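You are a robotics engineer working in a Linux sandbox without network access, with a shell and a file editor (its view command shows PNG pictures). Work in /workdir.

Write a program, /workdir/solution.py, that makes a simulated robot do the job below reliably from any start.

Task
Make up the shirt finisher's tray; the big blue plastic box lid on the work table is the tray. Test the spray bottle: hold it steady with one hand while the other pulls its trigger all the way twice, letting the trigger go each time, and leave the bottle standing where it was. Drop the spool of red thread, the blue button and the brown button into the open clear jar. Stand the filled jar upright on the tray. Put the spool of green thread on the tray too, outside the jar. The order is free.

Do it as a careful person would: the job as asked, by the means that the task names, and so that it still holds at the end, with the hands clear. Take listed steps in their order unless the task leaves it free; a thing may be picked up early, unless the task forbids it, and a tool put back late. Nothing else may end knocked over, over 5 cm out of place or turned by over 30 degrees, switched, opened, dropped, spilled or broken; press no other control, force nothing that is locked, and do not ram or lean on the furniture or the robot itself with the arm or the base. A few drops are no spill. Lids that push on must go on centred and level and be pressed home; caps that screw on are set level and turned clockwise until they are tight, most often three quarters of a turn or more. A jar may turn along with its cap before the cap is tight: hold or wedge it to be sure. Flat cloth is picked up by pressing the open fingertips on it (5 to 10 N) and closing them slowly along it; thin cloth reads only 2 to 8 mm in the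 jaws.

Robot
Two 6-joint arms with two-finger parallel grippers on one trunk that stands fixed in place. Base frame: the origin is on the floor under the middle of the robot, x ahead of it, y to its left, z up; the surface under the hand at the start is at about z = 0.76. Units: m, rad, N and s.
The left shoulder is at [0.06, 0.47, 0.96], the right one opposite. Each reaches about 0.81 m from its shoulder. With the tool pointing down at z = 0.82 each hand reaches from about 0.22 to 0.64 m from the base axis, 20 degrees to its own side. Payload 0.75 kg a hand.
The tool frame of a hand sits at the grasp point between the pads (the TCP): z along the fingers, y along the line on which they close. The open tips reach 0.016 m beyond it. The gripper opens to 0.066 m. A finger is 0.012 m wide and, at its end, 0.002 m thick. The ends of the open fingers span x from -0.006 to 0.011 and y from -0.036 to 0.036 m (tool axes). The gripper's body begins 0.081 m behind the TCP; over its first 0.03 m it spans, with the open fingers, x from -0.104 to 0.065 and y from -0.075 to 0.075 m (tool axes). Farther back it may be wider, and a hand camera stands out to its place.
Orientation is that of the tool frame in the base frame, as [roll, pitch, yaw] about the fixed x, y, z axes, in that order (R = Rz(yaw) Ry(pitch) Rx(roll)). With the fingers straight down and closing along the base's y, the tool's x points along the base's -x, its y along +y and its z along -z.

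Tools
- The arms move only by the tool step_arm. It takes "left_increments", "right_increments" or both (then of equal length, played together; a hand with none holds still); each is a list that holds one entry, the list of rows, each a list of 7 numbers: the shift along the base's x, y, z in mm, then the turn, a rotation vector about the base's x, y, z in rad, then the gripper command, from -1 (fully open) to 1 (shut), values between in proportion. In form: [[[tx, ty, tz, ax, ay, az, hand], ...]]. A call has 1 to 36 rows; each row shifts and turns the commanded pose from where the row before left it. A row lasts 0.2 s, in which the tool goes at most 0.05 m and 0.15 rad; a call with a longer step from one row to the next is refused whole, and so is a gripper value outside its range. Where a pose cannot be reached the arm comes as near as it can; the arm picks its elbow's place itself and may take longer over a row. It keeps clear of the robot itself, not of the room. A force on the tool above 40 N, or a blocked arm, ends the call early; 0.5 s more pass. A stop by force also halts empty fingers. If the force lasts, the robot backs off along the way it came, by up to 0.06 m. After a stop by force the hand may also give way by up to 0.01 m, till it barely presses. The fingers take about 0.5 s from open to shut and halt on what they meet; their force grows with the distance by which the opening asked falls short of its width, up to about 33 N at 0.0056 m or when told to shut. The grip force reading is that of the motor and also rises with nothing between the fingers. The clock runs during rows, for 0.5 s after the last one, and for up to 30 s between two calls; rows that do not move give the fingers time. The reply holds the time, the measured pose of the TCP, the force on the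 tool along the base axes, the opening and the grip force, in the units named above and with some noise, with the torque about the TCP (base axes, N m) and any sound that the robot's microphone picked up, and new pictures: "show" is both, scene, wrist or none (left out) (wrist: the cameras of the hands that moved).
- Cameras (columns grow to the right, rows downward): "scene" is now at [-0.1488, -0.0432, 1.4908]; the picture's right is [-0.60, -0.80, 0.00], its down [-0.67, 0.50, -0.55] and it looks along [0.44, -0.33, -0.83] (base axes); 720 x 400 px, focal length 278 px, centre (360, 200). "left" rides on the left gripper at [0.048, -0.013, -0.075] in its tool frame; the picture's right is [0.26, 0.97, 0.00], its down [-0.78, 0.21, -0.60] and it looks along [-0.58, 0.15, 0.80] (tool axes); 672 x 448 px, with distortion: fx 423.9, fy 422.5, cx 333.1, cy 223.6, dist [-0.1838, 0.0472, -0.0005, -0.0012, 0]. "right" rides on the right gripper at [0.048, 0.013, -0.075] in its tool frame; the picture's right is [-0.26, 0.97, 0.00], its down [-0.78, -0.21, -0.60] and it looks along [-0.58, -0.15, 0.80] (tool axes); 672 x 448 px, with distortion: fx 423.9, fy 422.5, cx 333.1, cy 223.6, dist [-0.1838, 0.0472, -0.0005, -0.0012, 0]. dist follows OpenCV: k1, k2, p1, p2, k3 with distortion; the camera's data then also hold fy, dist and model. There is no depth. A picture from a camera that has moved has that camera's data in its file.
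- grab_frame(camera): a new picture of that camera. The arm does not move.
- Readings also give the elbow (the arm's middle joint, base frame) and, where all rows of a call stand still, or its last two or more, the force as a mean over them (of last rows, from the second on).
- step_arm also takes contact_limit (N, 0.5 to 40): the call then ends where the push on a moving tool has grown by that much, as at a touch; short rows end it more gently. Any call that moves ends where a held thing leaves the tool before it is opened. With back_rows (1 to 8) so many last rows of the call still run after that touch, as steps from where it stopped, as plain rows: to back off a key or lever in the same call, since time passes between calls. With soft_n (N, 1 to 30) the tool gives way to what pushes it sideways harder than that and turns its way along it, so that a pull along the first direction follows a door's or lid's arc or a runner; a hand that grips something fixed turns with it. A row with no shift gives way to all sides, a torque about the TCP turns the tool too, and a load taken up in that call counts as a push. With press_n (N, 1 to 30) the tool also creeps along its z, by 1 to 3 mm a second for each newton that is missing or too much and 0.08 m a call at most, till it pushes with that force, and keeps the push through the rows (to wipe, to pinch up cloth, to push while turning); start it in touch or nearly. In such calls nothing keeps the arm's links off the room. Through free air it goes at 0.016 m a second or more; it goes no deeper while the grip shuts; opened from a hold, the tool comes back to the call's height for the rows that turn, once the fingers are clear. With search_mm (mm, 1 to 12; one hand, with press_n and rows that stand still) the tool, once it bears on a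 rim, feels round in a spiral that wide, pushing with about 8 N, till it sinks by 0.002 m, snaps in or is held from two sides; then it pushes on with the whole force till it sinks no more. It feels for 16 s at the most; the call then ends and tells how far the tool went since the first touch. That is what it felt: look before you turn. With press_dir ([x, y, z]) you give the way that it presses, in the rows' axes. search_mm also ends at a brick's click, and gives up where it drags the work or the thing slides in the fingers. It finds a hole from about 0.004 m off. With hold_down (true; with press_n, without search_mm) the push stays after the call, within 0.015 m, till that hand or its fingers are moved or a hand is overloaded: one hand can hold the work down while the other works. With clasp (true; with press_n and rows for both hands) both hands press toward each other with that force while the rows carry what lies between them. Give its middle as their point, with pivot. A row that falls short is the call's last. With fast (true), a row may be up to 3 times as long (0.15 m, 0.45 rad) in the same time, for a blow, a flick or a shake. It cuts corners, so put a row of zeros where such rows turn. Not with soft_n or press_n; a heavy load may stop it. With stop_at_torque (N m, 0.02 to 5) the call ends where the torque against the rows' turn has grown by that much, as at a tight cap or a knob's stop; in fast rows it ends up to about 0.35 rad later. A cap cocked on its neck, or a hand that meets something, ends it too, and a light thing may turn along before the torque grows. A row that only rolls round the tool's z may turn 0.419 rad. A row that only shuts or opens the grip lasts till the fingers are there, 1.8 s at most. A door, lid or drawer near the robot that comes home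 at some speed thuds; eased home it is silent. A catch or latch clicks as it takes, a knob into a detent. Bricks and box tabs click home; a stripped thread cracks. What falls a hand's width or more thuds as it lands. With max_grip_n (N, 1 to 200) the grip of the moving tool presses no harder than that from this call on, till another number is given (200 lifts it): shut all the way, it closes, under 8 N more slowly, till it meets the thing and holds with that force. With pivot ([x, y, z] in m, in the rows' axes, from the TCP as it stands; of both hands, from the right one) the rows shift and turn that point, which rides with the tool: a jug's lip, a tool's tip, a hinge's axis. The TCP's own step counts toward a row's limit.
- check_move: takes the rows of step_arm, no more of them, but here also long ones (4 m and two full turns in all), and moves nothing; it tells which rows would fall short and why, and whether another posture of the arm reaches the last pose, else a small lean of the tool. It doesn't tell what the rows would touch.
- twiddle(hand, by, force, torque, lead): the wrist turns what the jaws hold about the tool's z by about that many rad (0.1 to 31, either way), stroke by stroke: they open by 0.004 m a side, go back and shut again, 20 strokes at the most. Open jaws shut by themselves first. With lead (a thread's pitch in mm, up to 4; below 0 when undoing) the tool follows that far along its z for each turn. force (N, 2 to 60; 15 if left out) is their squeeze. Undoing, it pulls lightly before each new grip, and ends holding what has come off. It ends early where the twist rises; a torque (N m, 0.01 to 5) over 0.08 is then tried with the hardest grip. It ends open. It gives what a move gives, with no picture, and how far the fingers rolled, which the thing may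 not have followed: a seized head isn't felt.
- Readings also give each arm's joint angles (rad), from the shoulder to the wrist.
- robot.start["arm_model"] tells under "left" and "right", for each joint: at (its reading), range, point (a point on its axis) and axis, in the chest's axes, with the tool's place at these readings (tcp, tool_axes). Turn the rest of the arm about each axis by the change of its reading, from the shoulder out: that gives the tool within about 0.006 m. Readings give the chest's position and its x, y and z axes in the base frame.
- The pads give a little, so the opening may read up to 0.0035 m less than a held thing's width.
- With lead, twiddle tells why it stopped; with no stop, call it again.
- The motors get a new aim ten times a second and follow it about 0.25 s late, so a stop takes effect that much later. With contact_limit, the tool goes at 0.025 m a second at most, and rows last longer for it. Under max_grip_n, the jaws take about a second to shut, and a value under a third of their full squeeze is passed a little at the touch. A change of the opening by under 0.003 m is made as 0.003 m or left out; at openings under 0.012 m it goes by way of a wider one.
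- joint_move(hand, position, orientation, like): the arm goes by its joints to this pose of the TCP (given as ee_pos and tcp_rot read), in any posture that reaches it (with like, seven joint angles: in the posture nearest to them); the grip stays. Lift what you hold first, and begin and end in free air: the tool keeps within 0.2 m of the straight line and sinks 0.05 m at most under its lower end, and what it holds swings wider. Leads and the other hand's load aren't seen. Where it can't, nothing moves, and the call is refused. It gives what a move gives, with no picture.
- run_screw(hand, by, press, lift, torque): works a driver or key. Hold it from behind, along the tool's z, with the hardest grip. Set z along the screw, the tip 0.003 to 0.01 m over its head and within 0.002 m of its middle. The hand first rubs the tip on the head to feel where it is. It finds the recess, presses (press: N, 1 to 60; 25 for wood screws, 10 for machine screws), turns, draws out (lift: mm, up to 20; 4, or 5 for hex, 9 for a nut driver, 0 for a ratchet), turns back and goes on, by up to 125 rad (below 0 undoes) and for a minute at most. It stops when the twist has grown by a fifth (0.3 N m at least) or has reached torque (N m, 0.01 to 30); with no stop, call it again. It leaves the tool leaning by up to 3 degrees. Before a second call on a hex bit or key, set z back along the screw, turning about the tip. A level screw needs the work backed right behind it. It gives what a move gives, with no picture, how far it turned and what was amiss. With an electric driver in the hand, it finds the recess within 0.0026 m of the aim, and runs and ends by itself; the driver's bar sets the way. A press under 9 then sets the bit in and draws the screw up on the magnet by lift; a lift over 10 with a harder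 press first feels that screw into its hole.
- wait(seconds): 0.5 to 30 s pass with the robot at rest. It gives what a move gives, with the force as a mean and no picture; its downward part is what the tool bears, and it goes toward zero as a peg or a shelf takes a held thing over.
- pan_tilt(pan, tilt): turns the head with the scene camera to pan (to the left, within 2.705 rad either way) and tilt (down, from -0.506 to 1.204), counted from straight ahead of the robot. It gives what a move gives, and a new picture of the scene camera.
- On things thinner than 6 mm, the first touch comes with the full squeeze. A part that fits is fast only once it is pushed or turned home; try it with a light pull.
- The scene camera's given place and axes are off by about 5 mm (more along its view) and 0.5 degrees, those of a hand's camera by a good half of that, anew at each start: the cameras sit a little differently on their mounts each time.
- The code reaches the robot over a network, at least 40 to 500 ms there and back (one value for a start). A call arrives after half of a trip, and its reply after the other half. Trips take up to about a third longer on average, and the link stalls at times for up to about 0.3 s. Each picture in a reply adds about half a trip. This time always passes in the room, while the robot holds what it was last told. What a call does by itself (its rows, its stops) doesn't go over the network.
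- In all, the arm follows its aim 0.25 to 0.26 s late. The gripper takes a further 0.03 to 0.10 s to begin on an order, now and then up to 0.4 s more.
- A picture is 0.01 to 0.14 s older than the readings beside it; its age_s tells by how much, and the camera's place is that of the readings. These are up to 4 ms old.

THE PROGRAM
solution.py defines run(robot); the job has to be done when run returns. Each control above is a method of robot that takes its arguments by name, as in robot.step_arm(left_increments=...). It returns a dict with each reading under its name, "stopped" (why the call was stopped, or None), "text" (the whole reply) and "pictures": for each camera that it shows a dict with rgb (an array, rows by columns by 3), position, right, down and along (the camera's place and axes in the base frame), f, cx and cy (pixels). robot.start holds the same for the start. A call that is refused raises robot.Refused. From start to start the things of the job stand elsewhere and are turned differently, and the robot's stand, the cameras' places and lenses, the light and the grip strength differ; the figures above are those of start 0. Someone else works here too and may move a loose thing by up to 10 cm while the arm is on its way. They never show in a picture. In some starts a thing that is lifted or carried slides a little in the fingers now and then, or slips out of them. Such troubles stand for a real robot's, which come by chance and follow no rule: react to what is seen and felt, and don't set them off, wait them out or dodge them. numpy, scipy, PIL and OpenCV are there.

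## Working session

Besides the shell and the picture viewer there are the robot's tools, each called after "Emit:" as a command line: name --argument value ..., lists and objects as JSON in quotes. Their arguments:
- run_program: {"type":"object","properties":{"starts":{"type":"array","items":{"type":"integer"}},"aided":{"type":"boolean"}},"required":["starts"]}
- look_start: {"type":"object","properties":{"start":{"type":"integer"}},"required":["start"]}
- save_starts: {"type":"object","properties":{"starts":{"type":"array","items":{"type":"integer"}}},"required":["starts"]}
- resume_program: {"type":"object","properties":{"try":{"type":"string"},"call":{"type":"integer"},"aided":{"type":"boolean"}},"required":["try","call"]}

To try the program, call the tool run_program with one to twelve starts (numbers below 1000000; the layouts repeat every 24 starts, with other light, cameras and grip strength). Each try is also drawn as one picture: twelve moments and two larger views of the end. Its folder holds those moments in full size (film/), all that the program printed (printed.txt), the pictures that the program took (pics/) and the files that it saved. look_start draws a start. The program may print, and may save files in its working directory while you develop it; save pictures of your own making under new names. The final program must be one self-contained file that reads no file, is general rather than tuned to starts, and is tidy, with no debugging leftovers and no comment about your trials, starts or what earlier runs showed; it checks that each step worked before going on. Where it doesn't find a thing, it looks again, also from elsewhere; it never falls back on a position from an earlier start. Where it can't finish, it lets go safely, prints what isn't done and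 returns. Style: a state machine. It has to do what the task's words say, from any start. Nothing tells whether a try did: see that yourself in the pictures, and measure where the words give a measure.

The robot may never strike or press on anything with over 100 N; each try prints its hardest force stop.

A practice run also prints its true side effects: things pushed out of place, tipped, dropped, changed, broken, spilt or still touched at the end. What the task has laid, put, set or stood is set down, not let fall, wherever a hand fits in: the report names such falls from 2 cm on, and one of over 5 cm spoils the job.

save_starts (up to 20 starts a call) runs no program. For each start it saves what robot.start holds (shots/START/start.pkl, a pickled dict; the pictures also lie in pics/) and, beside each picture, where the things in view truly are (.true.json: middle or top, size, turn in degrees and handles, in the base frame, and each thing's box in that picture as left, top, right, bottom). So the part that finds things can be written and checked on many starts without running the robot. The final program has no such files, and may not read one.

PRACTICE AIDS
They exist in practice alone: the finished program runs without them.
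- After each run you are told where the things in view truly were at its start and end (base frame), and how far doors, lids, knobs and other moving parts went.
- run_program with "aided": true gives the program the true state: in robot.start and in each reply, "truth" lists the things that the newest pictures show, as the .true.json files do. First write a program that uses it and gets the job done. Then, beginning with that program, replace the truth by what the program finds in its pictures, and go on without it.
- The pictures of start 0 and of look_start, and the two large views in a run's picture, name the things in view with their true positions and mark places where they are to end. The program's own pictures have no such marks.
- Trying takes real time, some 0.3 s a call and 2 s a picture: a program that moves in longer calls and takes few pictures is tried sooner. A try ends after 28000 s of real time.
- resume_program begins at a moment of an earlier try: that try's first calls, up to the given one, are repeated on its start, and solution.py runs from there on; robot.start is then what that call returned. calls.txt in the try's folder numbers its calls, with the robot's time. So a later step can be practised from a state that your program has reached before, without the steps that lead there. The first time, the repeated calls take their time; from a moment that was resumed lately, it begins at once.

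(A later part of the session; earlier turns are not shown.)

```bash
cd /workdir && cat dev/p/1_base.py dev/p/2_arm.py
```

```text
"""Makes up the shirt finisher's tray and tests the spray bottle.

The hands first photograph the table. These pictures calibrate both arms and show where the
things are. A state machine then does one part of the job after the other, looking again before
every grasp and checking every result. Units are m, rad and N, in the base frame.
"""
import collections
import contextlib
import copy
import itertools

import cv2
import numpy as np
from scipy.optimize import differential_evolution, least_squares
from scipy.sparse.csgraph import dijkstra
from scipy.spatial.distance import cdist
from scipy.spatial.transform import Rotation

TABLE = 0.76
UP = np.array([0.0, 0.0, 1.0])
LEVEL = np.eye(3)[:2]


class Failure(Exception):
    """A step did not work."""


# ---------------------------------------------------------------- geometry

def unit(v):
    v = np.asarray(v, float)
    return v / np.maximum(np.linalg.norm(v, axis=-1, keepdims=True), 1e-12)


def heading(angle):
    """Level unit vectors at these angles from the x axis."""
    return np.stack([np.cos(angle), np.sin(angle), np.zeros_like(angle)], -1)


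def spin(axis, angle):
    """Rotation matrices about the x (0), y (1) or z (2) axis."""
    angle = np.asarray(angle, float)
    i, j = (axis + 1) % 3, (axis + 2) % 3
    m = np.zeros(angle.shape + (3, 3))
    m[..., axis, axis] = 1
    m[..., i, i] = m[..., j, j] = np.cos(angle)
    m[..., j, i] = np.sin(angle)
    m[..., i, j] = -np.sin(angle)
    return m


def rotation_vector(matrix):
    return Rotation.from_matrix(matrix).as_rotvec()


def pointing(yaw, tilt):
    """Tool axes with a level closing line; the fingers lean by tilt from straight down toward yaw."""
    return spin(2, yaw) @ spin(1, np.pi - np.asarray(tilt, float))


def yaw_of(axes):
    return np.arctan2(-axes[..., 0, 1], axes[..., 1, 1])


def combinations(*values):
    """Every combination of the values, as one flat array for each argument."""
    return [a.ravel() for a in np.meshgrid(*values, indexing="ij")]


# ---------------------------------------------------------------- the arms' shape

SHOULDER = {"left": np.array([0.06, 0.47, 0.96]), "right": np.array([0.06, -0.47, 0.96])}
MIRROR = {"left": -1.0, "right": 1.0}
UPPER_ARM, FOREARM, HAND = np.array([0.05955, 0.0, 0.3]), 0.3, 0.2
JOINT_LOW = np.array([-2.9, -1.6, 0.6, -2.9, -1.7, -2.9])
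JOINT_HIGH = np.array([2.9, 1.15, 2.85, 2.9, 2.05, 2.9])
STRAIGHT_WRIST = 0.3            # a wrist that is bent by less than this is nearly singular
FULL_GAP = 0.066
TIP = np.array([0.0036, 0.0, 0.0158])   # middle of the fingers' ends, in the tool frame
TIP_HALF_WIDTH = 0.0047
NO_LOAD = np.zeros((0, 3))

# Spheres (x, y, z, radius) that fill a finger, y counted from its pad, and the gripper's body.
FINGER = 1e-3 * np.array([
    [1, 1.5, 13.3, 2.5], [6.3, 1.5, 13.3, 2.5], [0, 3.5, 6, 4], [6.5, 3.5, 6, 4],
    [0, 5.5, -4, 5.5], [7, 5.5, -4, 5.5], [-1, 8, -16, 8], [8, 8, -16, 8],
    [-2, 11, -32, 11], [9, 11, -32, 11], [-2, 14, -52, 14], [16, 14, -52, 14],
    [-2, 15, -72, 15], [16, 15, -72, 15]])
BODY = 1e-3 * np.array(
    [[x, y, -98, 20] for x in (-10, 14) for y in (-58, -29, 0, 29, 58)]
    + [[-78, -10, -108, 30], [-78, 10, -108, 30], [-45, 0, -118, 27], [48, -13, -86, 22],
       [48, 13, -86, 22], [0, 0, -130, 42], [0, 0, -165, 38], [0, 0, -200, 42]])


def links(side, q):
    """Elbow, wrist, TCP and tool axes for joint angles q."""
    axes = spin(2, q[..., 0]) @ spin(1, q[..., 1])
    elbow = SHOULDER[side] + axes @ UPPER_ARM
    axes = axes @ spin(1, q[..., 2])
    wrist = elbow + FOREARM * axes[..., 2]
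    axes = axes @ spin(2, q[..., 3]) @ spin(1, q[..., 4]) @ spin(2, q[..., 5])
    return elbow, wrist, wrist + HAND * axes[..., 2], axes


def forward(side, q):
    return links(side, q)[2:]


def inverse(side, position, axes, bend):
    """Joint angles for tool poses, with the wrist bent to the side of bend; NaN if out of reach."""
    d = position - HAND * axes[..., 2] - SHOULDER[side]
    out = np.hypot(d[..., 0], d[..., 1])
    upper, crook = np.linalg.norm(UPPER_ARM), np.arctan2(UPPER_ARM[0], UPPER_ARM[2])
    cosine = (out ** 2 + d[..., 2] ** 2 - upper ** 2 - FOREARM ** 2) / (2 * upper * FOREARM)
    fold = np.arccos(np.clip(cosine, -1, 1))
    waist = np.arctan2(d[..., 1], d[..., 0])
    lift = np.arctan2(out, d[..., 2]) - np.arctan2(FOREARM * np.sin(fold), upper + FOREARM * cosine)
    m = np.swapaxes(spin(2, waist) @ spin(1, lift + fold), -1, -2) @ axes
    q = np.stack([waist, lift - crook, fold + crook,
                  np.arctan2(bend * m[..., 1, 2], bend * m[..., 0, 2]),
                  bend * np.arccos(np.clip(m[..., 2, 2], -1, 1)),
                  np.arctan2(bend * m[..., 2, 1], -bend * m[..., 2, 0])], -1)
    good = ((q > JOINT_LOW) & (q < JOINT_HIGH)).all(-1) & (np.abs(q[..., 4]) > STRAIGHT_WRIST)
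    return np.where(good[..., None], q, np.nan)


def reachable(q):
    return np.isfinite(q[..., 0])


def arm_spheres(side, q, gap, load=NO_LOAD):
    """Centres and radii of spheres that fill the arm: first its load, then the fingers, then the rest."""
    finger = FINGER + [0, gap / 2, 0, 0]
    hand = np.vstack([np.c_[load, np.zeros(len(load))], finger, finger * [1, -1, 1, 1], BODY])
    elbow, wrist, tcp, axes = links(side, q)
    centres = [tcp[..., None, :] + hand[:, :3] @ np.swapaxes(axes, -1, -2),
               wrist[..., None, :] + np.linspace(0.17, 1, 6)[:, None] * (elbow - wrist)[..., None, :]]
    return np.concatenate(centres, -2), np.r_[hand[:, 3], np.full(5, 0.042), 0.055]


# ---------------------------------------------------------------- obstacles and routes

def block(centre, z, half=(0.0, 0.0), corner=0.0, yaw=0.0, skin=0.0):
    """An upright block from z[0] to z[1], grown by corner sideways and by skin all round."""
    return [centre[0], centre[1], z[0], z[1], half[0], half[1], corner, yaw, skin]


def distances(points, blocks):
    """Signed distance of each point to the nearest of the blocks."""
    x, y, low, high, half_x, half_y, corner, yaw, skin = np.array(blocks, np.float32).T
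    points = points.astype(np.float32)
    dx, dy, z = points[..., :1] - x, points[..., 1:2] - y, points[..., 2:]
    a = np.abs(dx * np.cos(yaw) + dy * np.sin(yaw)) - half_x
    b = np.abs(dy * np.cos(yaw) - dx * np.sin(yaw)) - half_y

    def join(u, v):
        return np.sqrt(np.maximum(u, 0) ** 2 + np.maximum(v, 0) ** 2) + np.minimum(np.maximum(u, v), 0)

    return (join(join(a, b) - corner, np.maximum(low - z, z - high)) - skin).min(-1)


def shortest_route(nodes, tolls, weights, passable):
    """The numbers of the nodes on a short chain of passable legs, or None. It leads from the first node
    to one of the goals, which are the next nodes; tolls adds a cost to each goal."""
    cost = cdist(nodes * weights, nodes * weights) + 0.01
    cost[cost > np.sort(cost, axis=1)[:, min(16, len(nodes) - 1), None]] = 0
    known = {}

    def free(a, b):
        if (a, b) not in known:
            known[a, b] = passable(nodes[a], nodes[b])
        return known[a, b]

    for _ in range(150):
        length, before = dijkstra(cost, directed=False, indices=0, return_predecessors=True)
        chain = [1 + np.argmin(length[1:1 + len(tolls)] + tolls)]
        if not np.isfinite(length[chain[0]]):
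            return None
        while chain[0] != 0:
            chain.insert(0, before[chain[0]])
        blocked = [leg for leg in zip(chain, chain[1:]) if not free(*leg)]
        for a, b in blocked:
            cost[a, b] = cost[b, a] = 0
        if not blocked:
            route = [0]
            while route[-1] != chain[-1]:
                route.append(next(node for node in reversed(chain) if free(route[-1], node)))
            return route
    return None


def between(a, b, count):
    return a + np.linspace(0, 1, int(count) + 1)[:, None] * (b - a)


def eased(count):
    """Shares of a move for so many rows, starting and ending gently."""
    share = np.linspace(0, 1, int(count) + 1)[1:]
    return share - 0.1 * np.sin(2 * np.pi * share)


# ---------------------------------------------------------------- moving an arm

class Arm:
    """One arm. Joint angles are true ones: the readings plus the calibrated offsets."""

    def __init__(self, robot, side):
        self.robot, self.side, self.partner = robot, side, None
        self.errors = np.zeros(12)          # joint offsets, then the camera's shift and turn on its mount
        self.opening = FULL_GAP             # as commanded
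        self.load, self.carried = NO_LOAD, None
        self.drift = np.zeros(6)            # which way each joint last ran, from -1 to 1
        self.bias = np.zeros(6)
        self.read(robot.start)
        self.rejoin()
        first = View(robot.start["pictures"][side], self)
        self.stated_mount, self.frame = first.mount, first.filled

    def read(self, reply):
        q, mirror = reply[self.side + "_joint angles"], MIRROR[self.side]
        self.reading = np.array([mirror * q[0], q[1], q[3], mirror * q[4], q[5], mirror * q[6]])
        self.gap = reply[self.side + "_finger_gap"]
        self.force = np.array(reply.get(self.side + "_mean force") or reply[self.side + "_ft_force"])

    @property
    def q(self):
        return self.reading + self.errors[:6]

    @property
    def pose(self):
        return forward(self.side, self.q)

    @property
    def mount(self):
        return corrected(self.stated_mount, self.errors)

    def solve(self, position, axes):
        return inverse(self.side, position, axes, np.sign(self.q[4]))

    def call(self, control, **arguments):
        try:
            reply = getattr(self.robot, control)(**arguments)
        except self.robot.Refused as refusal:
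            raise Failure(f"a move of the {self.side} arm was refused: {refusal}") from None
        self.read(reply)
        self.partner.read(reply)
        return reply

    def lag(self, q):
        """How far the command has to lead the joints to make up for their load and friction."""
        elbow, wrist, tcp, _ = links(self.side, q)
        torque = (7.9 * elbow + 8.9 * wrist + 2.3 * tcp - 19.1 * SHOULDER[self.side]) @ heading(q[0])
        sag = np.array([0, -3.0 * torque, -7, 0, 0, 0])
        friction = np.array([3, 5 + 1.5 * abs(torque), 7.5, 3.5, 4.5, 3])
        return 1e-3 * (sag + friction * self.drift)

    def rejoin(self):
        """Takes up the command again where a stop or a press has left the arm."""
        self.target, self.bias, self.exact = self.q, np.zeros(6), False
        self.sent = self.command(self.q)

    def halt(self, reason):
        """Takes note of a stop, which may set the commands of both arms to where they are."""
        self.rejoin()
        self.partner.exact = False
        if "is now the measured one" in reason:
            self.partner.rejoin()
            for arm in (self, self.partner):
                arm.sent = forward(arm.side, arm.reading)

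    def command(self, q):
        return forward(self.side, q - self.errors[:6] + self.lag(q) + self.bias)

    def row(self, q):
        self.drift = np.clip(self.drift + (q - self.target) / 0.002, -1, 1)
        self.target = q
        position, axes = self.command(q)
        shift, turn = position - self.sent[0], rotation_vector(axes @ self.sent[1].T)
        self.sent = position, axes
        return [*map(float, 1000 * shift), *map(float, turn), float(np.clip(1 - 2 * self.opening / FULL_GAP, -1, 1))]

    def follow(self, path, **options):
        """Plays one row for each set of joint angles. Tells whether an asked-for touch ended it."""
        for first in range(0, len(path), 36):
            before = self.sent
            rows = [self.row(q) for q in path[first:first + 36]]
            try:
                reply = self.call("step_arm", **{self.side + "_increments": [rows]}, **options)
            except Failure:
                self.sent, self.target = before, self.q
                raise
            if reply["stopped"]:
                self.halt(reply["stopped"])
                if "as much as was asked" in reply["stopped"]:
                    return True
                raise Failure(f"the {self.side} arm {reply['stopped']}")
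            if "press_n" in options:
                self.rejoin()
        return False

    def leap(self, q):
        """Goes by the joints, which is the way through a straight wrist."""
        position, axes = self.command(q)
        mirror = MIRROR[self.side]
        like = [mirror * q[0], q[1], 0, q[2], mirror * q[3], q[4], mirror * q[5]]
        reply = self.call("joint_move", hand=self.side, position=position.tolist(), like=list(map(float, like)),
                          orientation=Rotation.from_matrix(axes).as_euler("xyz").tolist())
        self.sent, self.target, self.exact = (position, axes), q, True
        if reply["stopped"]:
            self.halt(reply["stopped"])
            raise Failure(f"the {self.side} arm {reply['stopped']}")

    def relax(self):
        """Drops all corrections and, if the command is known only roughly, sets it anew."""
        self.bias = np.zeros(6)
        if not self.exact:
            self.leap(self.q)

    def swing(self, q):
        """Moves on a straight line in joint space."""
        start = self.target
        positions, axes = forward(self.side, between(start, q, 20))
        way = np.linalg.norm(np.diff(positions, axis=0), axis=1).max()
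        turn = np.linalg.norm(rotation_vector(axes[1:] @ np.swapaxes(axes[:-1], 1, 2)), axis=1).max()
        pace = 0.75 if self.carried else 1.0
        count = 2 + 20 * max(way / 0.024, turn / 0.08, np.abs(q - start).max() / 20 / 0.1) / pace
        path = start + eased(count)[:, None] * (q - start)
        straight = np.flatnonzero(np.abs(path[:, 4]) < 0.8 * STRAIGHT_WRIST)
        if len(straight):
            self.follow(path[:straight[0]])
            self.leap(path[min(straight[-1] + 1, len(path) - 1)])
            path = path[straight[-1] + 2:]
        self.follow(path)
        if np.abs(self.q - q).max() > 0.12:
            self.rejoin()
            raise Failure(f"the {self.side} arm did not get where it was sent")

    def slide(self, position, axes=None, step=0.008, **options):
        """Moves the tool on a straight line. Tells whether an asked-for touch ended the move."""
        start, start_axes = forward(self.side, self.target)
        turn = np.zeros(3) if axes is None else rotation_vector(axes @ start_axes.T)
        share = eased(1.5 + max(np.linalg.norm(position - start) / step, np.linalg.norm(turn) / 0.05))[:, None]
        path = self.solve(start + share * (position - start),
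                          Rotation.from_rotvec(share * turn).as_matrix() @ start_axes)
        if not reachable(path).all() or np.abs(np.diff(np.vstack([self.target, path]), axis=0)).max() > 0.5:
            raise Failure(f"the {self.side} arm cannot move straight to {np.round(position, 3)}")
        return self.follow(path, **options)

    def settle(self, tolerance=0.0015):
        """Corrects the command until the tool has come to its target."""
        goal = self.target
        for _ in range(5):
            if np.linalg.norm(self.pose[0] - forward(self.side, goal)[0]) < tolerance:
                return
            error = np.clip(goal - self.q, -0.03, 0.03)
            self.drift = np.clip(self.drift + np.sign(error) * np.maximum(np.abs(error) - 0.001, 0) / 0.004, -1, 1)
            self.bias = np.clip(self.bias + 0.7 * error, -0.05, 0.05)
            self.follow([goal, goal])

    def slacken(self):
        """Sets the command to where the arm is, so that it pulls to no side."""
        self.target, self.drift, self.bias = self.q, np.zeros(6), np.zeros(6)
        self.follow([self.target])

    def touch_down(self):
        """Lowers the tool until it, or what it holds, rests on something."""
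        for _ in range(6):
            height = self.pose[0][2]
            self.follow([self.target] * 8, press_n=4, press_dir=[0, 0, -1])
            if height - self.pose[0][2] < 0.001:
                return
        raise Failure(f"the {self.side} hand found nothing to rest on")

    def open(self, gap=FULL_GAP, steps=1):
        self.load, self.carried = NO_LOAD, None
        for self.opening in np.linspace(self.gap, min(gap, FULL_GAP), steps + 1)[1:]:
            self.follow([self.target])

    def shut(self, force):
        self.opening = 0.0
        self.follow([self.target] * 8, max_grip_n=force)

    def photograph(self, mask_partner=True):
        return View(self.robot.grab_frame(camera=self.side)["pictures"][self.side], self, mask_partner)
```

```bash
cd /workdir && cat dev/p/3_view.py; cat dev/trace.py dev/harness.py
```

```text
# ---------------------------------------------------------------- pictures and calibration

FOCAL, SIZE = 423.0, (780, 490)         # of the pictures, once they are rid of distortion
CENTRE = np.array(SIZE) / 2
FINGER_APEX = np.array([[0.0083, -0.0335, 0.0155], [0.0083, 0.0335, 0.0155]])
# Corners of the two convex parts of a finger, y counted from its pad.
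FINGER_OUTLINE = [1e-3 * np.array(corners) for corners in (
    [[9, -1, 17], [-2, -1, 17], [9, 3, 17], [-2, 3, 17], [21, -1, -45], [-16, -1, -45], [21, 27, -45], [-16, 27, -45],
     [-22, -1, -70], [-22, 27, -70]],
    [[20, -1, -36], [20, 27, -36], [28, -1, -45], [28, 27, -45], [32, -1, -60], [32, 27, -60],
     [-16, -1, -60], [-16, 27, -60]])]


class View:
    """A hand camera's picture, with the camera's calibrated place."""

    def __init__(self, picture, arm, mask_partner=False):
        self.arm, self.reading, self.gap, self.load = arm, arm.reading, arm.gap, arm.load
        tcp, axes = forward(arm.side, arm.reading)
        u, _, v = np.linalg.svd(np.column_stack([picture[key] for key in ("right", "down", "along")]))
        self.mount = (np.array(picture["position"]) - tcp) @ axes, axes.T @ u @ v
        lens = np.array([[picture["f"], 0, picture["cx"]], [0, picture.get("fy", picture["f"]), picture["cy"]], [0, 0, 1]])
        ideal = np.array([[FOCAL, 0, CENTRE[0]], [0, FOCAL, CENTRE[1]], [0, 0, 1]])
        maps = cv2.initUndistortRectifyMap(lens, np.array(picture.get("dist", [0] * 5), float), None, ideal,
                                           SIZE, cv2.CV_32FC1)
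        raw = np.ascontiguousarray(picture["rgb"], np.uint8)
        self.rgb = cv2.remap(raw, *maps, cv2.INTER_CUBIC, borderMode=cv2.BORDER_REPLICATE)
        self.filled = cv2.erode(cv2.remap(np.ones(raw.shape[:2], np.uint8), *maps, cv2.INTER_NEAREST), np.ones((5, 5)),
                                borderValue=0)
        self.other_arm = mask_partner and arm_spheres(arm.partner.side, arm.partner.q, arm.partner.gap)
        self.maps = {}
        self.renew()

    def camera(self, errors):
        """Place and axes of the camera, in the tool frame and in the base frame, for these errors."""
        place, turned = corrected(self.mount, errors)
        tcp, axes = forward(self.arm.side, self.reading + errors[:6])
        return (place, turned), (tcp + axes @ place, axes @ turned)

    def renew(self):
        """Applies the arm's calibration and marks the pixels that the robot itself leaves free."""
        in_tool, (self.position, self.axes) = self.camera(self.arm.errors)
        self.free = hand_window(self.filled, in_tool, self.gap, self.load)
        if self.other_arm:
            for centre, radius in zip((self.other_arm[0] - self.position) @ self.axes, self.other_arm[1]):
                if centre[2] > max(radius, 0.6 * np.hypot(*centre[:2])):
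                    pixel = CENTRE + FOCAL * centre[:2] / centre[2]
                    size = FOCAL * radius * np.linalg.norm(centre) / centre[2] ** 2
                    cv2.circle(self.free, pixel.astype(int).tolist(), int(size), 0, -1)

    def unmasked(self):
        """The same view, with the fingers and their load not masked out."""
        view = copy.copy(self)
        view.free = self.filled
        return view

    def project(self, points):
        return project(points, self.position, self.axes)


def corrected(mount, errors):
    return mount[0] + errors[6:9], Rotation.from_rotvec(errors[9:]).as_matrix() @ mount[1]


def hand_window(frame, mount, gap, load):
    """The frame without the pixels that the fingers and their load cover."""
    free = frame.copy()
    parts = [(part + [0, gap / 2, 0]) * [1, sign, 1] for part in FINGER_OUTLINE for sign in (-1, 1)]
    for part in filter(len, parts + [load]):
        cv2.fillConvexPoly(free, cv2.convexHull(project(part, *mount).astype(np.int32)), 0)
    return cv2.erode(free, np.ones((5, 5)))


def project(points, position, axes):
    local = (points - position) @ axes
    return CENTRE + FOCAL * local[..., :2] / np.maximum(local[..., 2:], 0.005)


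def sample(image, pixels):
    pixels = pixels.astype(np.float32)
    return cv2.remap(image, pixels[..., 0], pixels[..., 1], cv2.INTER_LINEAR)


def rays(pixels):
    flat = (np.asarray(pixels, float) - CENTRE) / FOCAL
    return unit(np.concatenate([flat, np.ones_like(flat[..., :1])], -1))


def finger_apexes(views):
    """Pixels of the open fingers' outermost corners: they stay dark in all pictures of one hand."""
    bright = np.sort([view.rgb.max(2) for view in views], axis=0)[-2]
    expected = project(FINGER_APEX, *views[0].mount)
    dark = (cv2.GaussianBlur(bright, (0, 0), 1) < 0.5 * (40 + np.median(bright[:100]))).astype(np.uint8)
    dark = cv2.morphologyEx(dark, cv2.MORPH_OPEN, np.ones((3, 3)))
    pixels = np.argwhere(dark)[:, ::-1]
    found = []
    for apex, other in (expected, expected[::-1]):
        near = pixels[np.linalg.norm(pixels - apex, axis=1) < 70]
        if not len(near):
            return None
        found.append(near[np.argmax(near @ [0.5 * np.sign(other[0] - apex[0]), -1])])
    return np.array(found, float)


def features(view):
    """Distinct spots of the picture as laid flat on the table: their places, rays and descriptions."""
    x, y = np.arange(0.1, 0.95, 0.001), np.arange(-0.7, 0.6, 0.001)
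    grid = np.column_stack(combinations(x, y, TABLE + 0.02)).reshape(len(x), len(y), 3)
    mask = sample(view.free, view.project(grid)) * (np.linalg.norm(grid - view.position, axis=2) < 0.75)
    if not mask.any():
        return None
    shown = np.ix_(*(np.arange(some[0], some[-1] + 1) for some in map(np.flatnonzero, (mask.any(1), mask.any(0)))))
    grid, mask = grid[shown], mask[shown]
    flat = sample(cv2.cvtColor(view.rgb, cv2.COLOR_RGB2GRAY), view.project(grid))
    sift = cv2.SIFT_create(1500, contrastThreshold=0.008, enable_precise_upscale=True)
    points = {point.pt: point for point in sift.detect(flat, cv2.erode(mask, np.ones((9, 9))))}
    if len(points) < 10:
        return None
    for point in points.values():
        point.angle = 0
    points, words = sift.compute(flat, list(points.values()))
    places = grid[0, 0] + 0.001 * np.array([[point.pt[1], point.pt[0], 0] for point in points])
    return places, rays(view.project(places)), np.sqrt(words / words.sum(1, keepdims=True))


def match_features(views):
    """Pairs of rays to the same spot: the two views' numbers and the two directions."""
    found = [(k, *some) for k, some in enumerate(map(features, views)) if some]
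    pairs = []
    for (i, places_i, rays_i, words_i), (j, places_j, rays_j, words_j) in itertools.combinations(found, 2):
        if np.linalg.norm(views[i].position - views[j].position) > 0.03:
            likeness = words_i @ words_j.T * (cdist(places_i, places_j) < 0.08)
            best = likeness.argmax(1)
            second, first = np.sqrt(np.maximum(2 - 2 * np.partition(likeness, -2, axis=1)[:, -2:], 0)).T
            good = np.flatnonzero((first < np.minimum(0.8 * second, 0.45)) & (likeness.argmax(0)[best] == np.arange(len(best))))
            pairs += [(i, j, *rays_i[k], *rays_j[best[k]]) for k in good[np.argsort(first[good] / second[good])[:40]]]
    pairs = np.reshape(pairs, (-1, 8))
    return pairs[:, 0].astype(int), pairs[:, 1].astype(int), pairs[:, 2:5], pairs[:, 5:]


def calibrate(arms, views, matches, marks=()):
    """Fits the joint offsets and camera mounts so that all pictures agree; returns how many matches do.

    marks holds, for spots of known height, that height and the (view, pixel) sightings.
    """
    spread = np.tile([0.02, 0.007, 0.007, 0.03, 0.03, 0.03] + [0.004] * 3 + [0.004] * 3, (len(arms), 1))
    own = [[view for view in views if view.arm is arm and view.gap > FULL_GAP - 0.001] for arm in arms]
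    apexes = [finger_apexes(some) if len(some) > 2 else None for some in own]
    first, second, first_rays, second_rays = matches

    def misses(x):
        errors = dict(zip(arms, x.reshape(spread.shape) * spread))
        cameras = {view: view.camera(errors[view.arm]) for view in views}
        positions, axes = (np.array([cameras[view][1][k] for view in views]) for k in (0, 1))
        a = np.einsum("nij,nj->ni", axes[first], first_rays)
        b = np.einsum("nij,nj->ni", axes[second], second_rays)
        baseline = unit(positions[second] - positions[first])
        across_a, across_b = np.cross(baseline, a), np.cross(baseline, b)
        epipolar = FOCAL * (across_a * b).sum(1) / np.sqrt((across_a ** 2 + across_b ** 2).sum(1) + 1e-9)
        rest = [np.zeros(0)]
        for some, apex in zip(own, apexes):
            if apex is not None:
                rest.append((project(FINGER_APEX, *cameras[some[0]][0]) - apex).ravel())
        for z, sightings in marks:
            spots = []
            for view, pixel in sightings:
                position, turned = cameras[view][1]
                direction = turned @ rays(pixel)
                spots.append((position + direction * (z - position[2]) / direction[2])[:2])
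            rest.append(2000 * (spots - np.mean(spots, axis=0)).ravel())
        return epipolar, np.concatenate(rest)

    x = (np.array([arm.errors for arm in arms]) / spread).ravel()
    for scale in (7, 4, 2.5, 1.5, 1) if marks else (30, 20, 12, 7, 4, 2.5, 1.5, 1, 1):
        epipolar, rest = misses(x)
        weights = 0.7 / scale / (1 + (epipolar / scale) ** 2)
        rest_weights = 1 / np.sqrt(1 + (rest / (2 * scale)) ** 2)

        def residuals(trial):
            epipolar, rest = misses(trial)
            return np.r_[weights * epipolar, rest_weights * rest, trial]

        x = least_squares(residuals, x, max_nfev=3).x
    for arm, errors in zip(arms, x.reshape(spread.shape) * spread):
        arm.target = arm.target + (errors - arm.errors)[:6]
        arm.errors = errors
    for view in views:
        view.renew()
    return int((np.abs(misses(x)[0]) < 1).sum())

def trace(what, job, *a):
    r = job.arms[0].robot; n = len(getattr(r, 'log', [])) - 1; mm = lambda v: (np.asarray(v) * 1000).round(1)
    out = None
    if what == "confirm":
        name, view, share, f = a; out = 'confirm %s %s sh%.2f e%.2f c%.2f %s' % (name, view.arm.side[0], share, f.edge, f.colour, mm(f.place - job.things[name].place)[:2])
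    elif what == 'seek':
        name, f = a; out = 'seek %s ' % name + ('%s %.0f %s e%.2f c%.2f s%.1f' % (mm(f.place), np.degrees(f.yaw), 'lying' * f.lying, f.edge, f.colour, f.shown) if f else 'None')
    elif what == 'hold':
        h, m = a; out = 'hold %s %.2f' % (h and '%s %s %.0f %.0f %s' % (h.thing.name, h.arm.side, np.degrees(h.yaw), np.degrees(h.tilt), h.standoff.round(2)), m)
    elif what in ('at', 'shut'):
        arm, tcp = a; out = '%s err %s F %s gap %s' % (what, mm(arm.pose[0] - tcp), arm.force, arm.gap)
    elif what == 'in hand':
        d, f = a; out = 'inhand %s %s e%.2f c%.2f s%.2f' % (f.name, mm(f.place - d.place), f.edge, f.colour, f.shown)
    elif what == 'pinch':
        arm, (tcp, ax) = a; h = arm.partner; T = {t['name']: t for t in r.log[-1][2].get('truth', [])} if hasattr(r, 'log') else {}
        b = T.get('spray bottle', {})
        out = 'pinch open %s gap %s err %s rot %s F %s G %s | ang %s b %s %s %s' % (mm(arm.opening), mm(arm.gap), mm((arm.pose[0] - tcp) @ arm.pose[1]), np.degrees(rotation_vector(ax.T @ arm.pose[1])).round(), (arm.force @ arm.pose[1]).round(), r.log[-1][2][arm.side + '_grasp_force'] if T else '', T.get('spray trigger', {}).get('now'), b.get('centre'), b.get('yaw'), b.get('tilt'))
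    elif what == 'pulled':
        out = 'pulled %.1f yaw %.0f nod %.1f' % tuple(np.degrees([a[0].pull, a[0].yaw, a[0].nod]))
    elif what == 'explored':
        out = 'explored ' + ' | '.join('%s %s' % (np.degrees(arm.errors[:6]).round(1), mm(arm.errors[6:9])) for arm in job.arms)
    note(n, out)
    if hasattr(r, 'extra') and what in ('confirm', 'explored', 'hold', 'seek'): r.extra.append((what, n, {k: (t.place, t.yaw, t.lying) for k, t in job.things.items()}, [arm.errors for arm in job.arms]))
def note(n, out):
    print(n, out)

# ---- development harness
import builtins, pickle, time, traceback
np.set_printoptions(precision=4, suppress=True, linewidth=170)
NOTES = []
def note(n, out): NOTES.append(f'{n} {out}')
def print(*a):
    s = ' '.join(map(str, a)); NOTES.append('>> ' + s); builtins.print(s[-600:] if 'Traceback' in s else s[:110])
class Logged:
    def __init__(s, robot):
        s._r = robot; s.start = robot.start; s.Refused = robot.Refused; s.log = [('start', {}, robot.start)]; s.extra = []
    def __getattr__(s, name):
        f = getattr(s._r, name)
        def g(**kw):
            r = f(**kw); s.log.append((name, kw, r))
            if r.get('stopped'): note(len(s.log) - 1, 'STOPPED ' + r['stopped'][:170])
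            return r
        return g
    def save(s):
        open('notes.txt', 'w').write('\n'.join(NOTES) + '\n')
        for n, k, r in s.log:
            for p in r.get('pictures', {}).values():
                if isinstance(p.get('rgb'), np.ndarray): p['png'] = cv2.imencode('.webp', p['rgb'][..., ::-1], [cv2.IMWRITE_WEBP_QUALITY, 101])[1]; p['rgb'] = None
        pickle.dump((s.log, s.extra), open('log.pkl', 'wb'))
_follow = Arm.follow
def _logged_follow(self, path, **o):
    r = _follow(self, path, **o)
    if len(path) and hasattr(self.robot, 'extra'):
        self.robot.extra.append(('follow', len(self.robot.log) - 1, self.side, self.target.copy(), self.q.copy(), self.drift.copy(), self.bias.copy(), self.sent, self.errors.copy(), o))
    return r
Arm.follow = _logged_follow
_run = run
def run(robot):
    robot = Logged(robot); t = time.process_time()
    try: _run(robot)
    except Exception: print(traceback.format_exc())
    finally:
        print('cpu', round(time.process_time() - t)); robot.save()
```

```bash
cd /workdir && cat dev/p/4_things.py
```

```text
# ---------------------------------------------------------------- the things and how they are found

TRAY_HALF, TRAY_CORNER, TRAY_TOP, TRAY_FLOOR = np.array([0.14, 0.18]), 0.05, 0.023, 0.019
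SPOOL_HEIGHT, SPOOL_RADIUS, JAR_HEIGHT = 0.043, 0.014, 0.132
TRIGGER_PIVOT, TRIGGER_TRAVEL = np.array([0.0345, 0, 0.233]), np.radians(20)


def lathe(*rings):
    """Corners of a round part, from (height, radius) pairs in mm."""
    circle = heading(np.linspace(0, 2 * np.pi, 32, endpoint=False))
    return 1e-3 * np.vstack([radius * circle + height * UP for height, radius in rings])


def slab(width, *corners):
    """Corners of a flat part, from its width and its (x, z) outline in mm."""
    return 1e-3 * np.array([[x, y, z] for x, z in corners for y in (-width / 2, width / 2)])


def spool(thread, flange, thickness):
    top = 1000 * SPOOL_HEIGHT
    return [(lathe((0, 14), (thickness, 14)), flange), (lathe((thickness, 12), (top - thickness, 12)), thread),
            (lathe((top - thickness, 14), (top, 14)), flange)]


def tray_slab():
    corners = lathe((1, 1000 * TRAY_CORNER), (1000 * TRAY_TOP, 1000 * TRAY_CORNER))
    return corners + np.sign(corners + 1e-9) * np.r_[TRAY_HALF - TRAY_CORNER, 0]


# Convex parts of each thing, with their colours. The spray bottle's nozzle points along its x.
SHAPES = {
    "tray": [(tray_slab(), "blue")],
    "bottle": [(lathe((0, 32), (100, 34), (130, 34), (155, 30), (163, 28), (171, 22), (178, 17)), "clear"),
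               (lathe((185, 18), (204, 18)), "navy"),
               (slab(23.5, (-30, 222), (-21, 243), (-7, 251.5), (46, 251.5), (46, 233), (10, 233)), "plain"),
               (slab(23.5, (-30, 222), (-23, 218), (12, 218), (18, 233)), "plain"),
               (lathe((46, 7.2), (59, 7.2))[:, ::-1] + 0.2415 * UP, "navy"),
               (slab(11, (31, 233), (41, 233), (42, 205), (36, 205)), "trigger"),
               (slab(11, (36, 205), (42, 205), (50, 184), (46, 182)), "trigger")],
    "jar": [(lathe((0, 31), (6, 35), (101, 35), (104, 24)), "clear"),
            (lathe((104, 22.5), (133, 24)), "clear"), (lathe((133, 23.5)), "clear")],
    "red spool": spool("red", "plain", 2),
    "green spool": spool("green", "wood", 6),
    "blue button": [(lathe((2, 11), (3.5, 11)), "blue")],
    "brown button": [(lathe((2, 11), (3.5, 11)), "brown")],
}
NAMES = list(SHAPES)
SHAPES["sprayer"] = SHAPES["bottle"][1:]
# The colour that gives each thing away, its height and the width of its patch.
TELLTALES = {"tray": ("blue", 0.02, 0.28), "bottle": ("navy", 0.194, 0.034),
             "red spool": ("red", 0.018, 0.022), "green spool": ("green", 0.018, 0.022),
             "blue button": ("blue", 0.003, 0.02), "brown button": ("brown", 0.003, 0.02)}
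# Edge strength and share of the right colour from which on a thing counts as seen.
LEAST_MATCH = {"tray": (1.15, 0.1), "bottle": (0.78, 0.2), "sprayer": (0.7, 0.3), "jar": (0.7, 0.0),
               "spool": (0.8, 0.1), "button": (1.0, 0.1)}


class Thing:
    """A thing of the job: place is the spot under its middle, on what it stands on."""

    def __init__(self, name, place, yaw=0.0, lying=False):
        self.name, self.place, self.yaw, self.lying = name, np.array(place, float), yaw, lying
        self.kind = name.split()[-1]
        self.reach = {"tray": 0.18, "bottle": 0.06, "jar": 0.035}.get(self.kind, 0.02)
        self.height = max(corners[:, 2].max() for corners, _ in SHAPES[name])
        self.match = self.edge = self.colour = self.shown = 0.0

    def moved(self, shift=(0, 0, 0), turn=0.0):
        return Thing(self.name, self.place + shift, self.yaw + turn, self.lying)

    def parts(self):
        axes, origin = spin(2, self.yaw), self.place
        if self.lying:
            axes = axes @ spin(1, np.pi / 2)
            origin = origin + SPOOL_RADIUS * UP - SPOOL_HEIGHT / 2 * axes[:, 2]
        return [(origin + corners @ axes.T, colour) for corners, colour in SHAPES[self.name]]

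    def blocks(self):
        def part(low, high, radius, half=(0, 0), ahead=0.0):
            return block(self.place + ahead * heading(self.yaw), self.place[2] + np.array([low, high]), half, radius, self.yaw)

        if self.kind == "tray":
            return [part(0, TRAY_TOP, TRAY_CORNER, TRAY_HALF - TRAY_CORNER)]
        if self.kind == "bottle":
            return [part(0, 0.13, 0.035), part(0.13, 0.168, 0.032), part(0.168, 0.22, 0.02),
                    part(0.216, 0.252, 0.011, (0.036, 0), 0.014), part(0.181, 0.22, 0.007, (0.003, 0), 0.041)]
        if self.kind == "jar":
            return [part(0, 0.103, 0.035), part(0.103, JAR_HEIGHT, 0.0235)]
        if self.kind == "button":
            return [part(0, 0.004, 0.011)]
        if self.lying:
            return [part(0, 2 * SPOOL_RADIUS, 0, (SPOOL_HEIGHT / 2, SPOOL_RADIUS))]
        return [part(0, SPOOL_HEIGHT, SPOOL_RADIUS)]


class Sprayer(Thing):
    """The top of the spray bottle. It may lean sideways and nod, and its trigger may be pulled, each by an angle."""

    def __init__(self, place, yaw, lean=0.0, nod=0.0, pull=0.0):
        super().__init__("sprayer", place, yaw)
        self.lean, self.nod, self.pull = lean, nod, pull
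        self.pivot = self.place + spin(2, yaw) @ TRIGGER_PIVOT

    def moved(self, shift=(0, 0, 0), turn=0.0, lean=0.0, nod=0.0, pull=0.0):
        return Sprayer(self.place + shift, self.yaw + turn, self.lean + lean, self.nod + nod, self.pull + pull)

    def parts(self):
        axes = spin(2, self.yaw) @ spin(0, self.lean) @ spin(1, self.nod)
        return [(self.pivot + (corners - TRIGGER_PIVOT) @ (axes @ spin(1, self.pull * (colour == "trigger"))).T, colour)
                for corners, colour in SHAPES["sprayer"]]


def ramp(value, low, high):
    return np.clip((value - low) / (high - low), 0, 1)


def colouring(view, colour, pixels):
    """How much the picture has of this colour at these pixels, from 0 to 1."""
    colour = "navy" if colour == "trigger" else colour
    if colour not in view.maps:
        red, green, blue = np.moveaxis(np.log(cv2.GaussianBlur(view.rgb, (0, 0), 0.8).astype(np.float32) + 8), 2, 0)
        warm, yellow = red - green, green - blue
        share = {
            "blue": lambda: ramp(-warm - yellow, 0.2, 0.55) * ramp(-warm, 0.03, 0.15),
            "navy": lambda: ramp(-yellow, 0.2, 0.45) * ramp(-warm / np.maximum(-yellow, 0.1), 0.5, 0.3),
            "red": lambda: ramp(warm, 0.35, 0.7) * ramp(yellow, 0.35, 0.15),
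            "green": lambda: ramp(-warm, 0.03, 0.2) * ramp(yellow, 0.15, 0.4),
            "wood": lambda: ramp(warm, 0.05, 0.15) * ramp(yellow, 0.2, 0.35),
            "brown": lambda: ramp(warm, 0.12, 0.28) * ramp(yellow, 0.05, 0.15) * ramp(green, 5.1, 4.8),
        }[colour]()
        view.maps[colour] = np.rint(255 * share).astype(np.uint8)
    return sample(view.maps[colour], pixels) / np.float32(255)


def edge_strength(view, pixels, normals, blur):
    """How much more the picture changes along the normals at these pixels than across them."""
    if blur not in view.maps:
        smooth = cv2.GaussianBlur(view.rgb.astype(np.float32), (0, 0), blur)
        x, y = (cv2.Sobel(smooth, cv2.CV_32F, *order, scale=blur / 8) for order in ((1, 0), (0, 1)))
        products = np.dstack([(x * x).mean(2), (x * y).mean(2), (y * y).mean(2)])
        view.maps[blur] = np.rint(8 * products.clip(-4000, 4000)).astype(np.int16)
    xx, xy, yy = np.moveaxis(sample(view.maps[blur], pixels) / np.float32(8), 2, 0)
    along = xx * normals[:, 0] ** 2 + 2 * xy * normals[:, 0] * normals[:, 1] + yy * normals[:, 1] ** 2
    edge = np.sqrt(np.maximum(along, 0)) - np.sqrt(np.maximum(xx + yy - along, 0))
    return np.sign(edge) * np.log1p(np.abs(edge) / 1.5)


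def outline(thing, view, others=(), spacing=4.0):
    """Spots on the edges that the view should show, the edges' outward normals and their parts' colours."""
    parts = [(corners, colour, True) for corners, colour in thing.parts()]
    parts += [(*part, False) for other in others for part in other.parts()]
    parts.sort(key=lambda part: np.linalg.norm(part[0].mean(0) - view.position))
    spots, normals, colours, covers = [np.zeros((0, 3))], [np.zeros((0, 2))], [], []
    for corners, colour, wanted in parts:
        if ((corners - view.position) @ view.axes[:, 2]).min() < 0.02:
            continue
        pixels = view.project(corners)
        hull = cv2.convexHull(pixels.astype(np.float32), returnPoints=False).ravel()
        sides = pixels[np.roll(hull, -1)] - pixels[hull]
        outward = unit(sides[:, ::-1] * [1, -1])
        if wanted:
            lengths = np.linalg.norm(sides, axis=1)
            at = np.linspace(0, lengths.sum(), int(np.clip(lengths.sum() / spacing, 8, 120)), endpoint=False)
            side = np.searchsorted(np.cumsum(lengths), at, side="right")
            share = 1 - (np.cumsum(lengths)[side] - at) / lengths[side]
            edge = corners[hull[side]] + share[:, None] * (corners[np.roll(hull, -1)[side]] - corners[hull[side]])
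            inner = view.project(edge) - 1.5 * outward[side]
            seen = np.ones(len(edge), bool)
            for cover_normals, cover_levels in covers:
                seen &= (inner @ cover_normals.T > cover_levels).any(1)
            spots.append(edge[seen])
            normals.append(outward[side][seen])
            colours += [colour] * seen.sum()
        if colour != "clear" or not wanted:
            covers.append((outward, (outward * pixels[hull]).sum(1)))
    return np.vstack(spots), np.vstack(normals), np.array(colours)


def agreement(thing, view, steps, others=(), blur=0.9, spacing=4.0):
    """For each step (x, y, z, turn) of the thing: how many of its edge spots are in sight, how strong the
    picture's edges are there, how many should and do have their part's colour, and which share is in sight."""
    spots, normals, colours = outline(thing, view, others, spacing)
    sums = np.zeros((5, len(steps)))
    if not len(spots):
        return sums
    arms = spots - thing.place
    moved = spots + steps[:, None, :3] + steps[:, 3, None, None] * np.cross(UP, arms)
    pixels = view.project(moved)
    free = sample(view.free, pixels)
    sums[0], sums[1], sums[4] = free.sum(1), (free * edge_strength(view, pixels, normals, blur)).sum(1), free.mean(1)
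    for colour in set(colours) - {"clear", "plain"}:
        some = colours == colour
        sums[2] += free[:, some].sum(1)
        sums[3] += (free[:, some] * colouring(view, colour, pixels[:, some] - 2.2 * normals[some])).sum(1)
    return sums


def align(thing, views, span, count, others=(), turn=0.0, blur=0.9, spacing=4.0, plane=LEVEL):
    """The thing at the best of count by count places within span (and of some turns within turn)."""
    offsets = np.linspace(-span, span, count)
    a, b, turns = combinations(offsets, offsets, np.linspace(-turn, turn, 7) if turn else [0.0])
    steps = np.c_[np.c_[a, b] @ plane, turns]
    seen, edges, due, coloured, shown = sum(agreement(thing, view, steps, others, blur, spacing) for view in views)
    edge, colour = edges / (seen + 10), coloured / (due + 5)
    best = np.argmax(edge + colour)
    found = thing.moved(steps[best, :3], turns[best])
    found.edge, found.colour, found.shown = edge[best], colour[best], shown[best]
    found.match = (found.edge + found.colour) * min(found.shown, 1.0)
    return found


def refine(thing, views, span, others=(), plane=LEVEL):
    """The thing at its best place near the given one, in the plane of two directions."""
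    pixel = min(np.linalg.norm(view.position - thing.place) for view in views) / FOCAL
    turning = thing.lying or thing.kind in ("bottle", "tray")
    while span > 0.4 * pixel:
        step = max(min(span / 4, 3 * pixel), span / 12)
        turn = 1.5 * span / thing.reach if turning else 0.0
        thing = align(thing, views, span, 2 * int(np.ceil(span / step)) + 1, others, turn,
                      blur=2.0 if step > 1.5 * pixel else 0.9, plane=plane)
        span = min(span / 2.5, 1.3 * step)
    return thing


def fit_sprayer(sprayer, view):
    """The sprayer, with the angle of its trigger, that agrees best with a picture from close by."""
    def misfit(steps):
        pixels = view.project(spots + np.einsum("kn,kij->nij", steps, motions))
        inside, outside = (colouring(view, "navy", pixels + side * blur * normals) for side in (-2, 2))
        match = edge_strength(view, pixels, normals, blur) + (inside - outside) * (colours != "plain")
        free = sample(view.free, pixels)
        return -(free * match).sum(1) / (free.sum(1) + 10)

    for blur, share in ((2.5, 1), (1.5, 0.4)):
        spots, normals, colours = outline(sprayer, view, spacing=6.0)
        lean, nod = np.cross(spin(2, sprayer.yaw).T[:2, None], spots - sprayer.pivot)
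        motions = np.array([*np.repeat(np.eye(3)[:, None], len(spots), 1), np.cross(UP, spots - sprayer.place),
                            lean, nod, nod * (colours == "trigger")[:, None]])
        spans = share * np.array([0.007, 0.007, 0.007, 0.2, 0.08, 0.08, 0.15])
        step = differential_evolution(misfit, np.c_[-spans, spans], strategy="randtobest1bin", maxiter=120, popsize=20,
                                      tol=0.002, recombination=0.9, seed=0, polish=False, updating="deferred", vectorized=True).x
        sprayer = sprayer.moved(step[:3], *step[3:])
    return sprayer


def colour_peaks(name, views, low, high, count):
    """The places between low and high where the views best agree on a patch of the thing's colour."""
    colour, height, width = TELLTALES[name]
    cell = min(0.01, width / 8)
    x, y = (np.arange(a - width, b + width, cell) for a, b in zip(low, high))
    grid = np.column_stack(combinations(x, y, TABLE + height)).reshape(len(x), len(y), 3)
    total, seen = np.zeros((2, len(x), len(y)), np.float32)
    for view in views:
        pixels = view.project(grid)
        free = sample(view.free, pixels)
        total += free * colouring(view, colour, pixels)
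        seen += free
    if name == "tray":
        score = cv2.blur((total - 0.35 * seen) / (seen + 0.2), (2 * TRAY_HALF[::-1] / cell).astype(int).tolist())
    else:
        share = total / (seen + 0.5)
        score = cv2.GaussianBlur(share, (0, 0), 0.3 * width / cell) - cv2.GaussianBlur(share, (0, 0), width / cell)
    inside = ((grid[..., :2] >= low) & (grid[..., :2] <= high)).all(-1)
    peaks = (score == cv2.dilate(score, np.ones((7, 7)))) & (score > 0.03) & inside
    return [np.r_[spot[:2], TABLE] for spot in grid[peaks][np.argsort(-score[peaks])[:count]]]


def tray_overhang(tray, place):
    """How far a place lies outside of the tray's edge (inside: below zero)."""
    return float(distances(np.r_[place[:2], TABLE], [np.r_[tray.blocks()[0][:2], -1, 2, tray.blocks()[0][4:]]]))


def convincing(thing):
    edge, colour = LEAST_MATCH[thing.kind]
    return thing.edge >= edge and thing.colour >= colour


def in_sight(thing, view, others=()):
    """The share of the thing's edges that the view shows."""
    return agreement(thing, view, np.zeros((1, 4)), others)[0, 0] / max(len(outline(thing, view)[0]), 1)


def search(name, views, low, high, known):
    """The thing's likeliest pose between low and high, or None. known holds the other things."""
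    others = [thing for thing in known.values() if thing.name not in (name, "tray")]
    if name == "jar":
        places = np.column_stack(combinations(*(np.arange(a + 0.02, b + 0.02, 0.04) for a, b in zip(low, high)), TABLE))
        span, count = 0.02, 11
    elif name == "tray":
        places, span, count = colour_peaks(name, views, low, high, 2), 0.04, 13
    elif name == "bottle":
        places, span, count = colour_peaks(name, views, low, high, 4), 0.025, 13
    else:
        places, span, count = colour_peaks(name, views, low, high, 3), 0.01, 7
    poses = {"bottle": [(yaw, False) for yaw in np.arange(16) * np.pi / 8],
             "tray": [(yaw, False) for yaw in np.arange(-4, 4) * np.pi / 8],
             "spool": [(0.0, False)] + [(yaw, True) for yaw in np.arange(8) * np.pi / 8]}
    guesses = []
    for place in places:
        if name != "tray" and "tray" in known and tray_overhang(known["tray"], place) < -0.01:
            place = place + TRAY_FLOOR * UP
        near = [view for view in views if np.abs(view.project(place + 0.05 * UP) - CENTRE).max() < 450]
        for yaw, lying in poses.get(name.split()[-1], [(0.0, False)]) if near else []:
            guesses.append(align(Thing(name, place, yaw, lying), near, span, count, turn=0.17 * (name in poses),
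                                 blur=2.0, spacing=8.0))
    if name != "tray":
        guesses = [guess for guess in guesses
                   if all(np.linalg.norm((guess.place - other.place)[:2]) > 0.8 * min(other.reach + guess.reach, 0.07) - 0.016
                          for other in others)]
    guesses.sort(key=lambda guess: -guess.match)
    found = [refine(guess, views, span / 2, others) for guess in guesses[:4]]
    least_shown = {"jar": 1.3, "tray": 0.6}.get(name, 0.9)
    found = [thing for thing in found if convincing(thing) and thing.shown > least_shown]
    return max(found, key=lambda thing: thing.match, default=None)


def landmarks(things, views):
    """The tops of the buttons, the standing spools and the bottle: their heights and where each view shows them."""
    marks = []
    for thing in things:
        height = {"button": 0.003, "spool": 0.7 * SPOOL_HEIGHT, "bottle": 0.22}.get(thing.kind)
        if height and not thing.lying:
            others = [other for other in things if other is not thing and other.name != "tray"]
            mark = Sprayer(thing.place, thing.yaw) if thing.kind == "bottle" else thing
            seen = [(view, refine(mark, [view], 0.012, others)) for view in views if in_sight(mark, view, others) > 0.85]
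            sightings = [(view, view.project(found.place + height * UP)) for view, found in seen if convincing(found)]
            if len(sightings) > 2:
                marks.append((thing.place[2] + height, sightings))
    return marks
```

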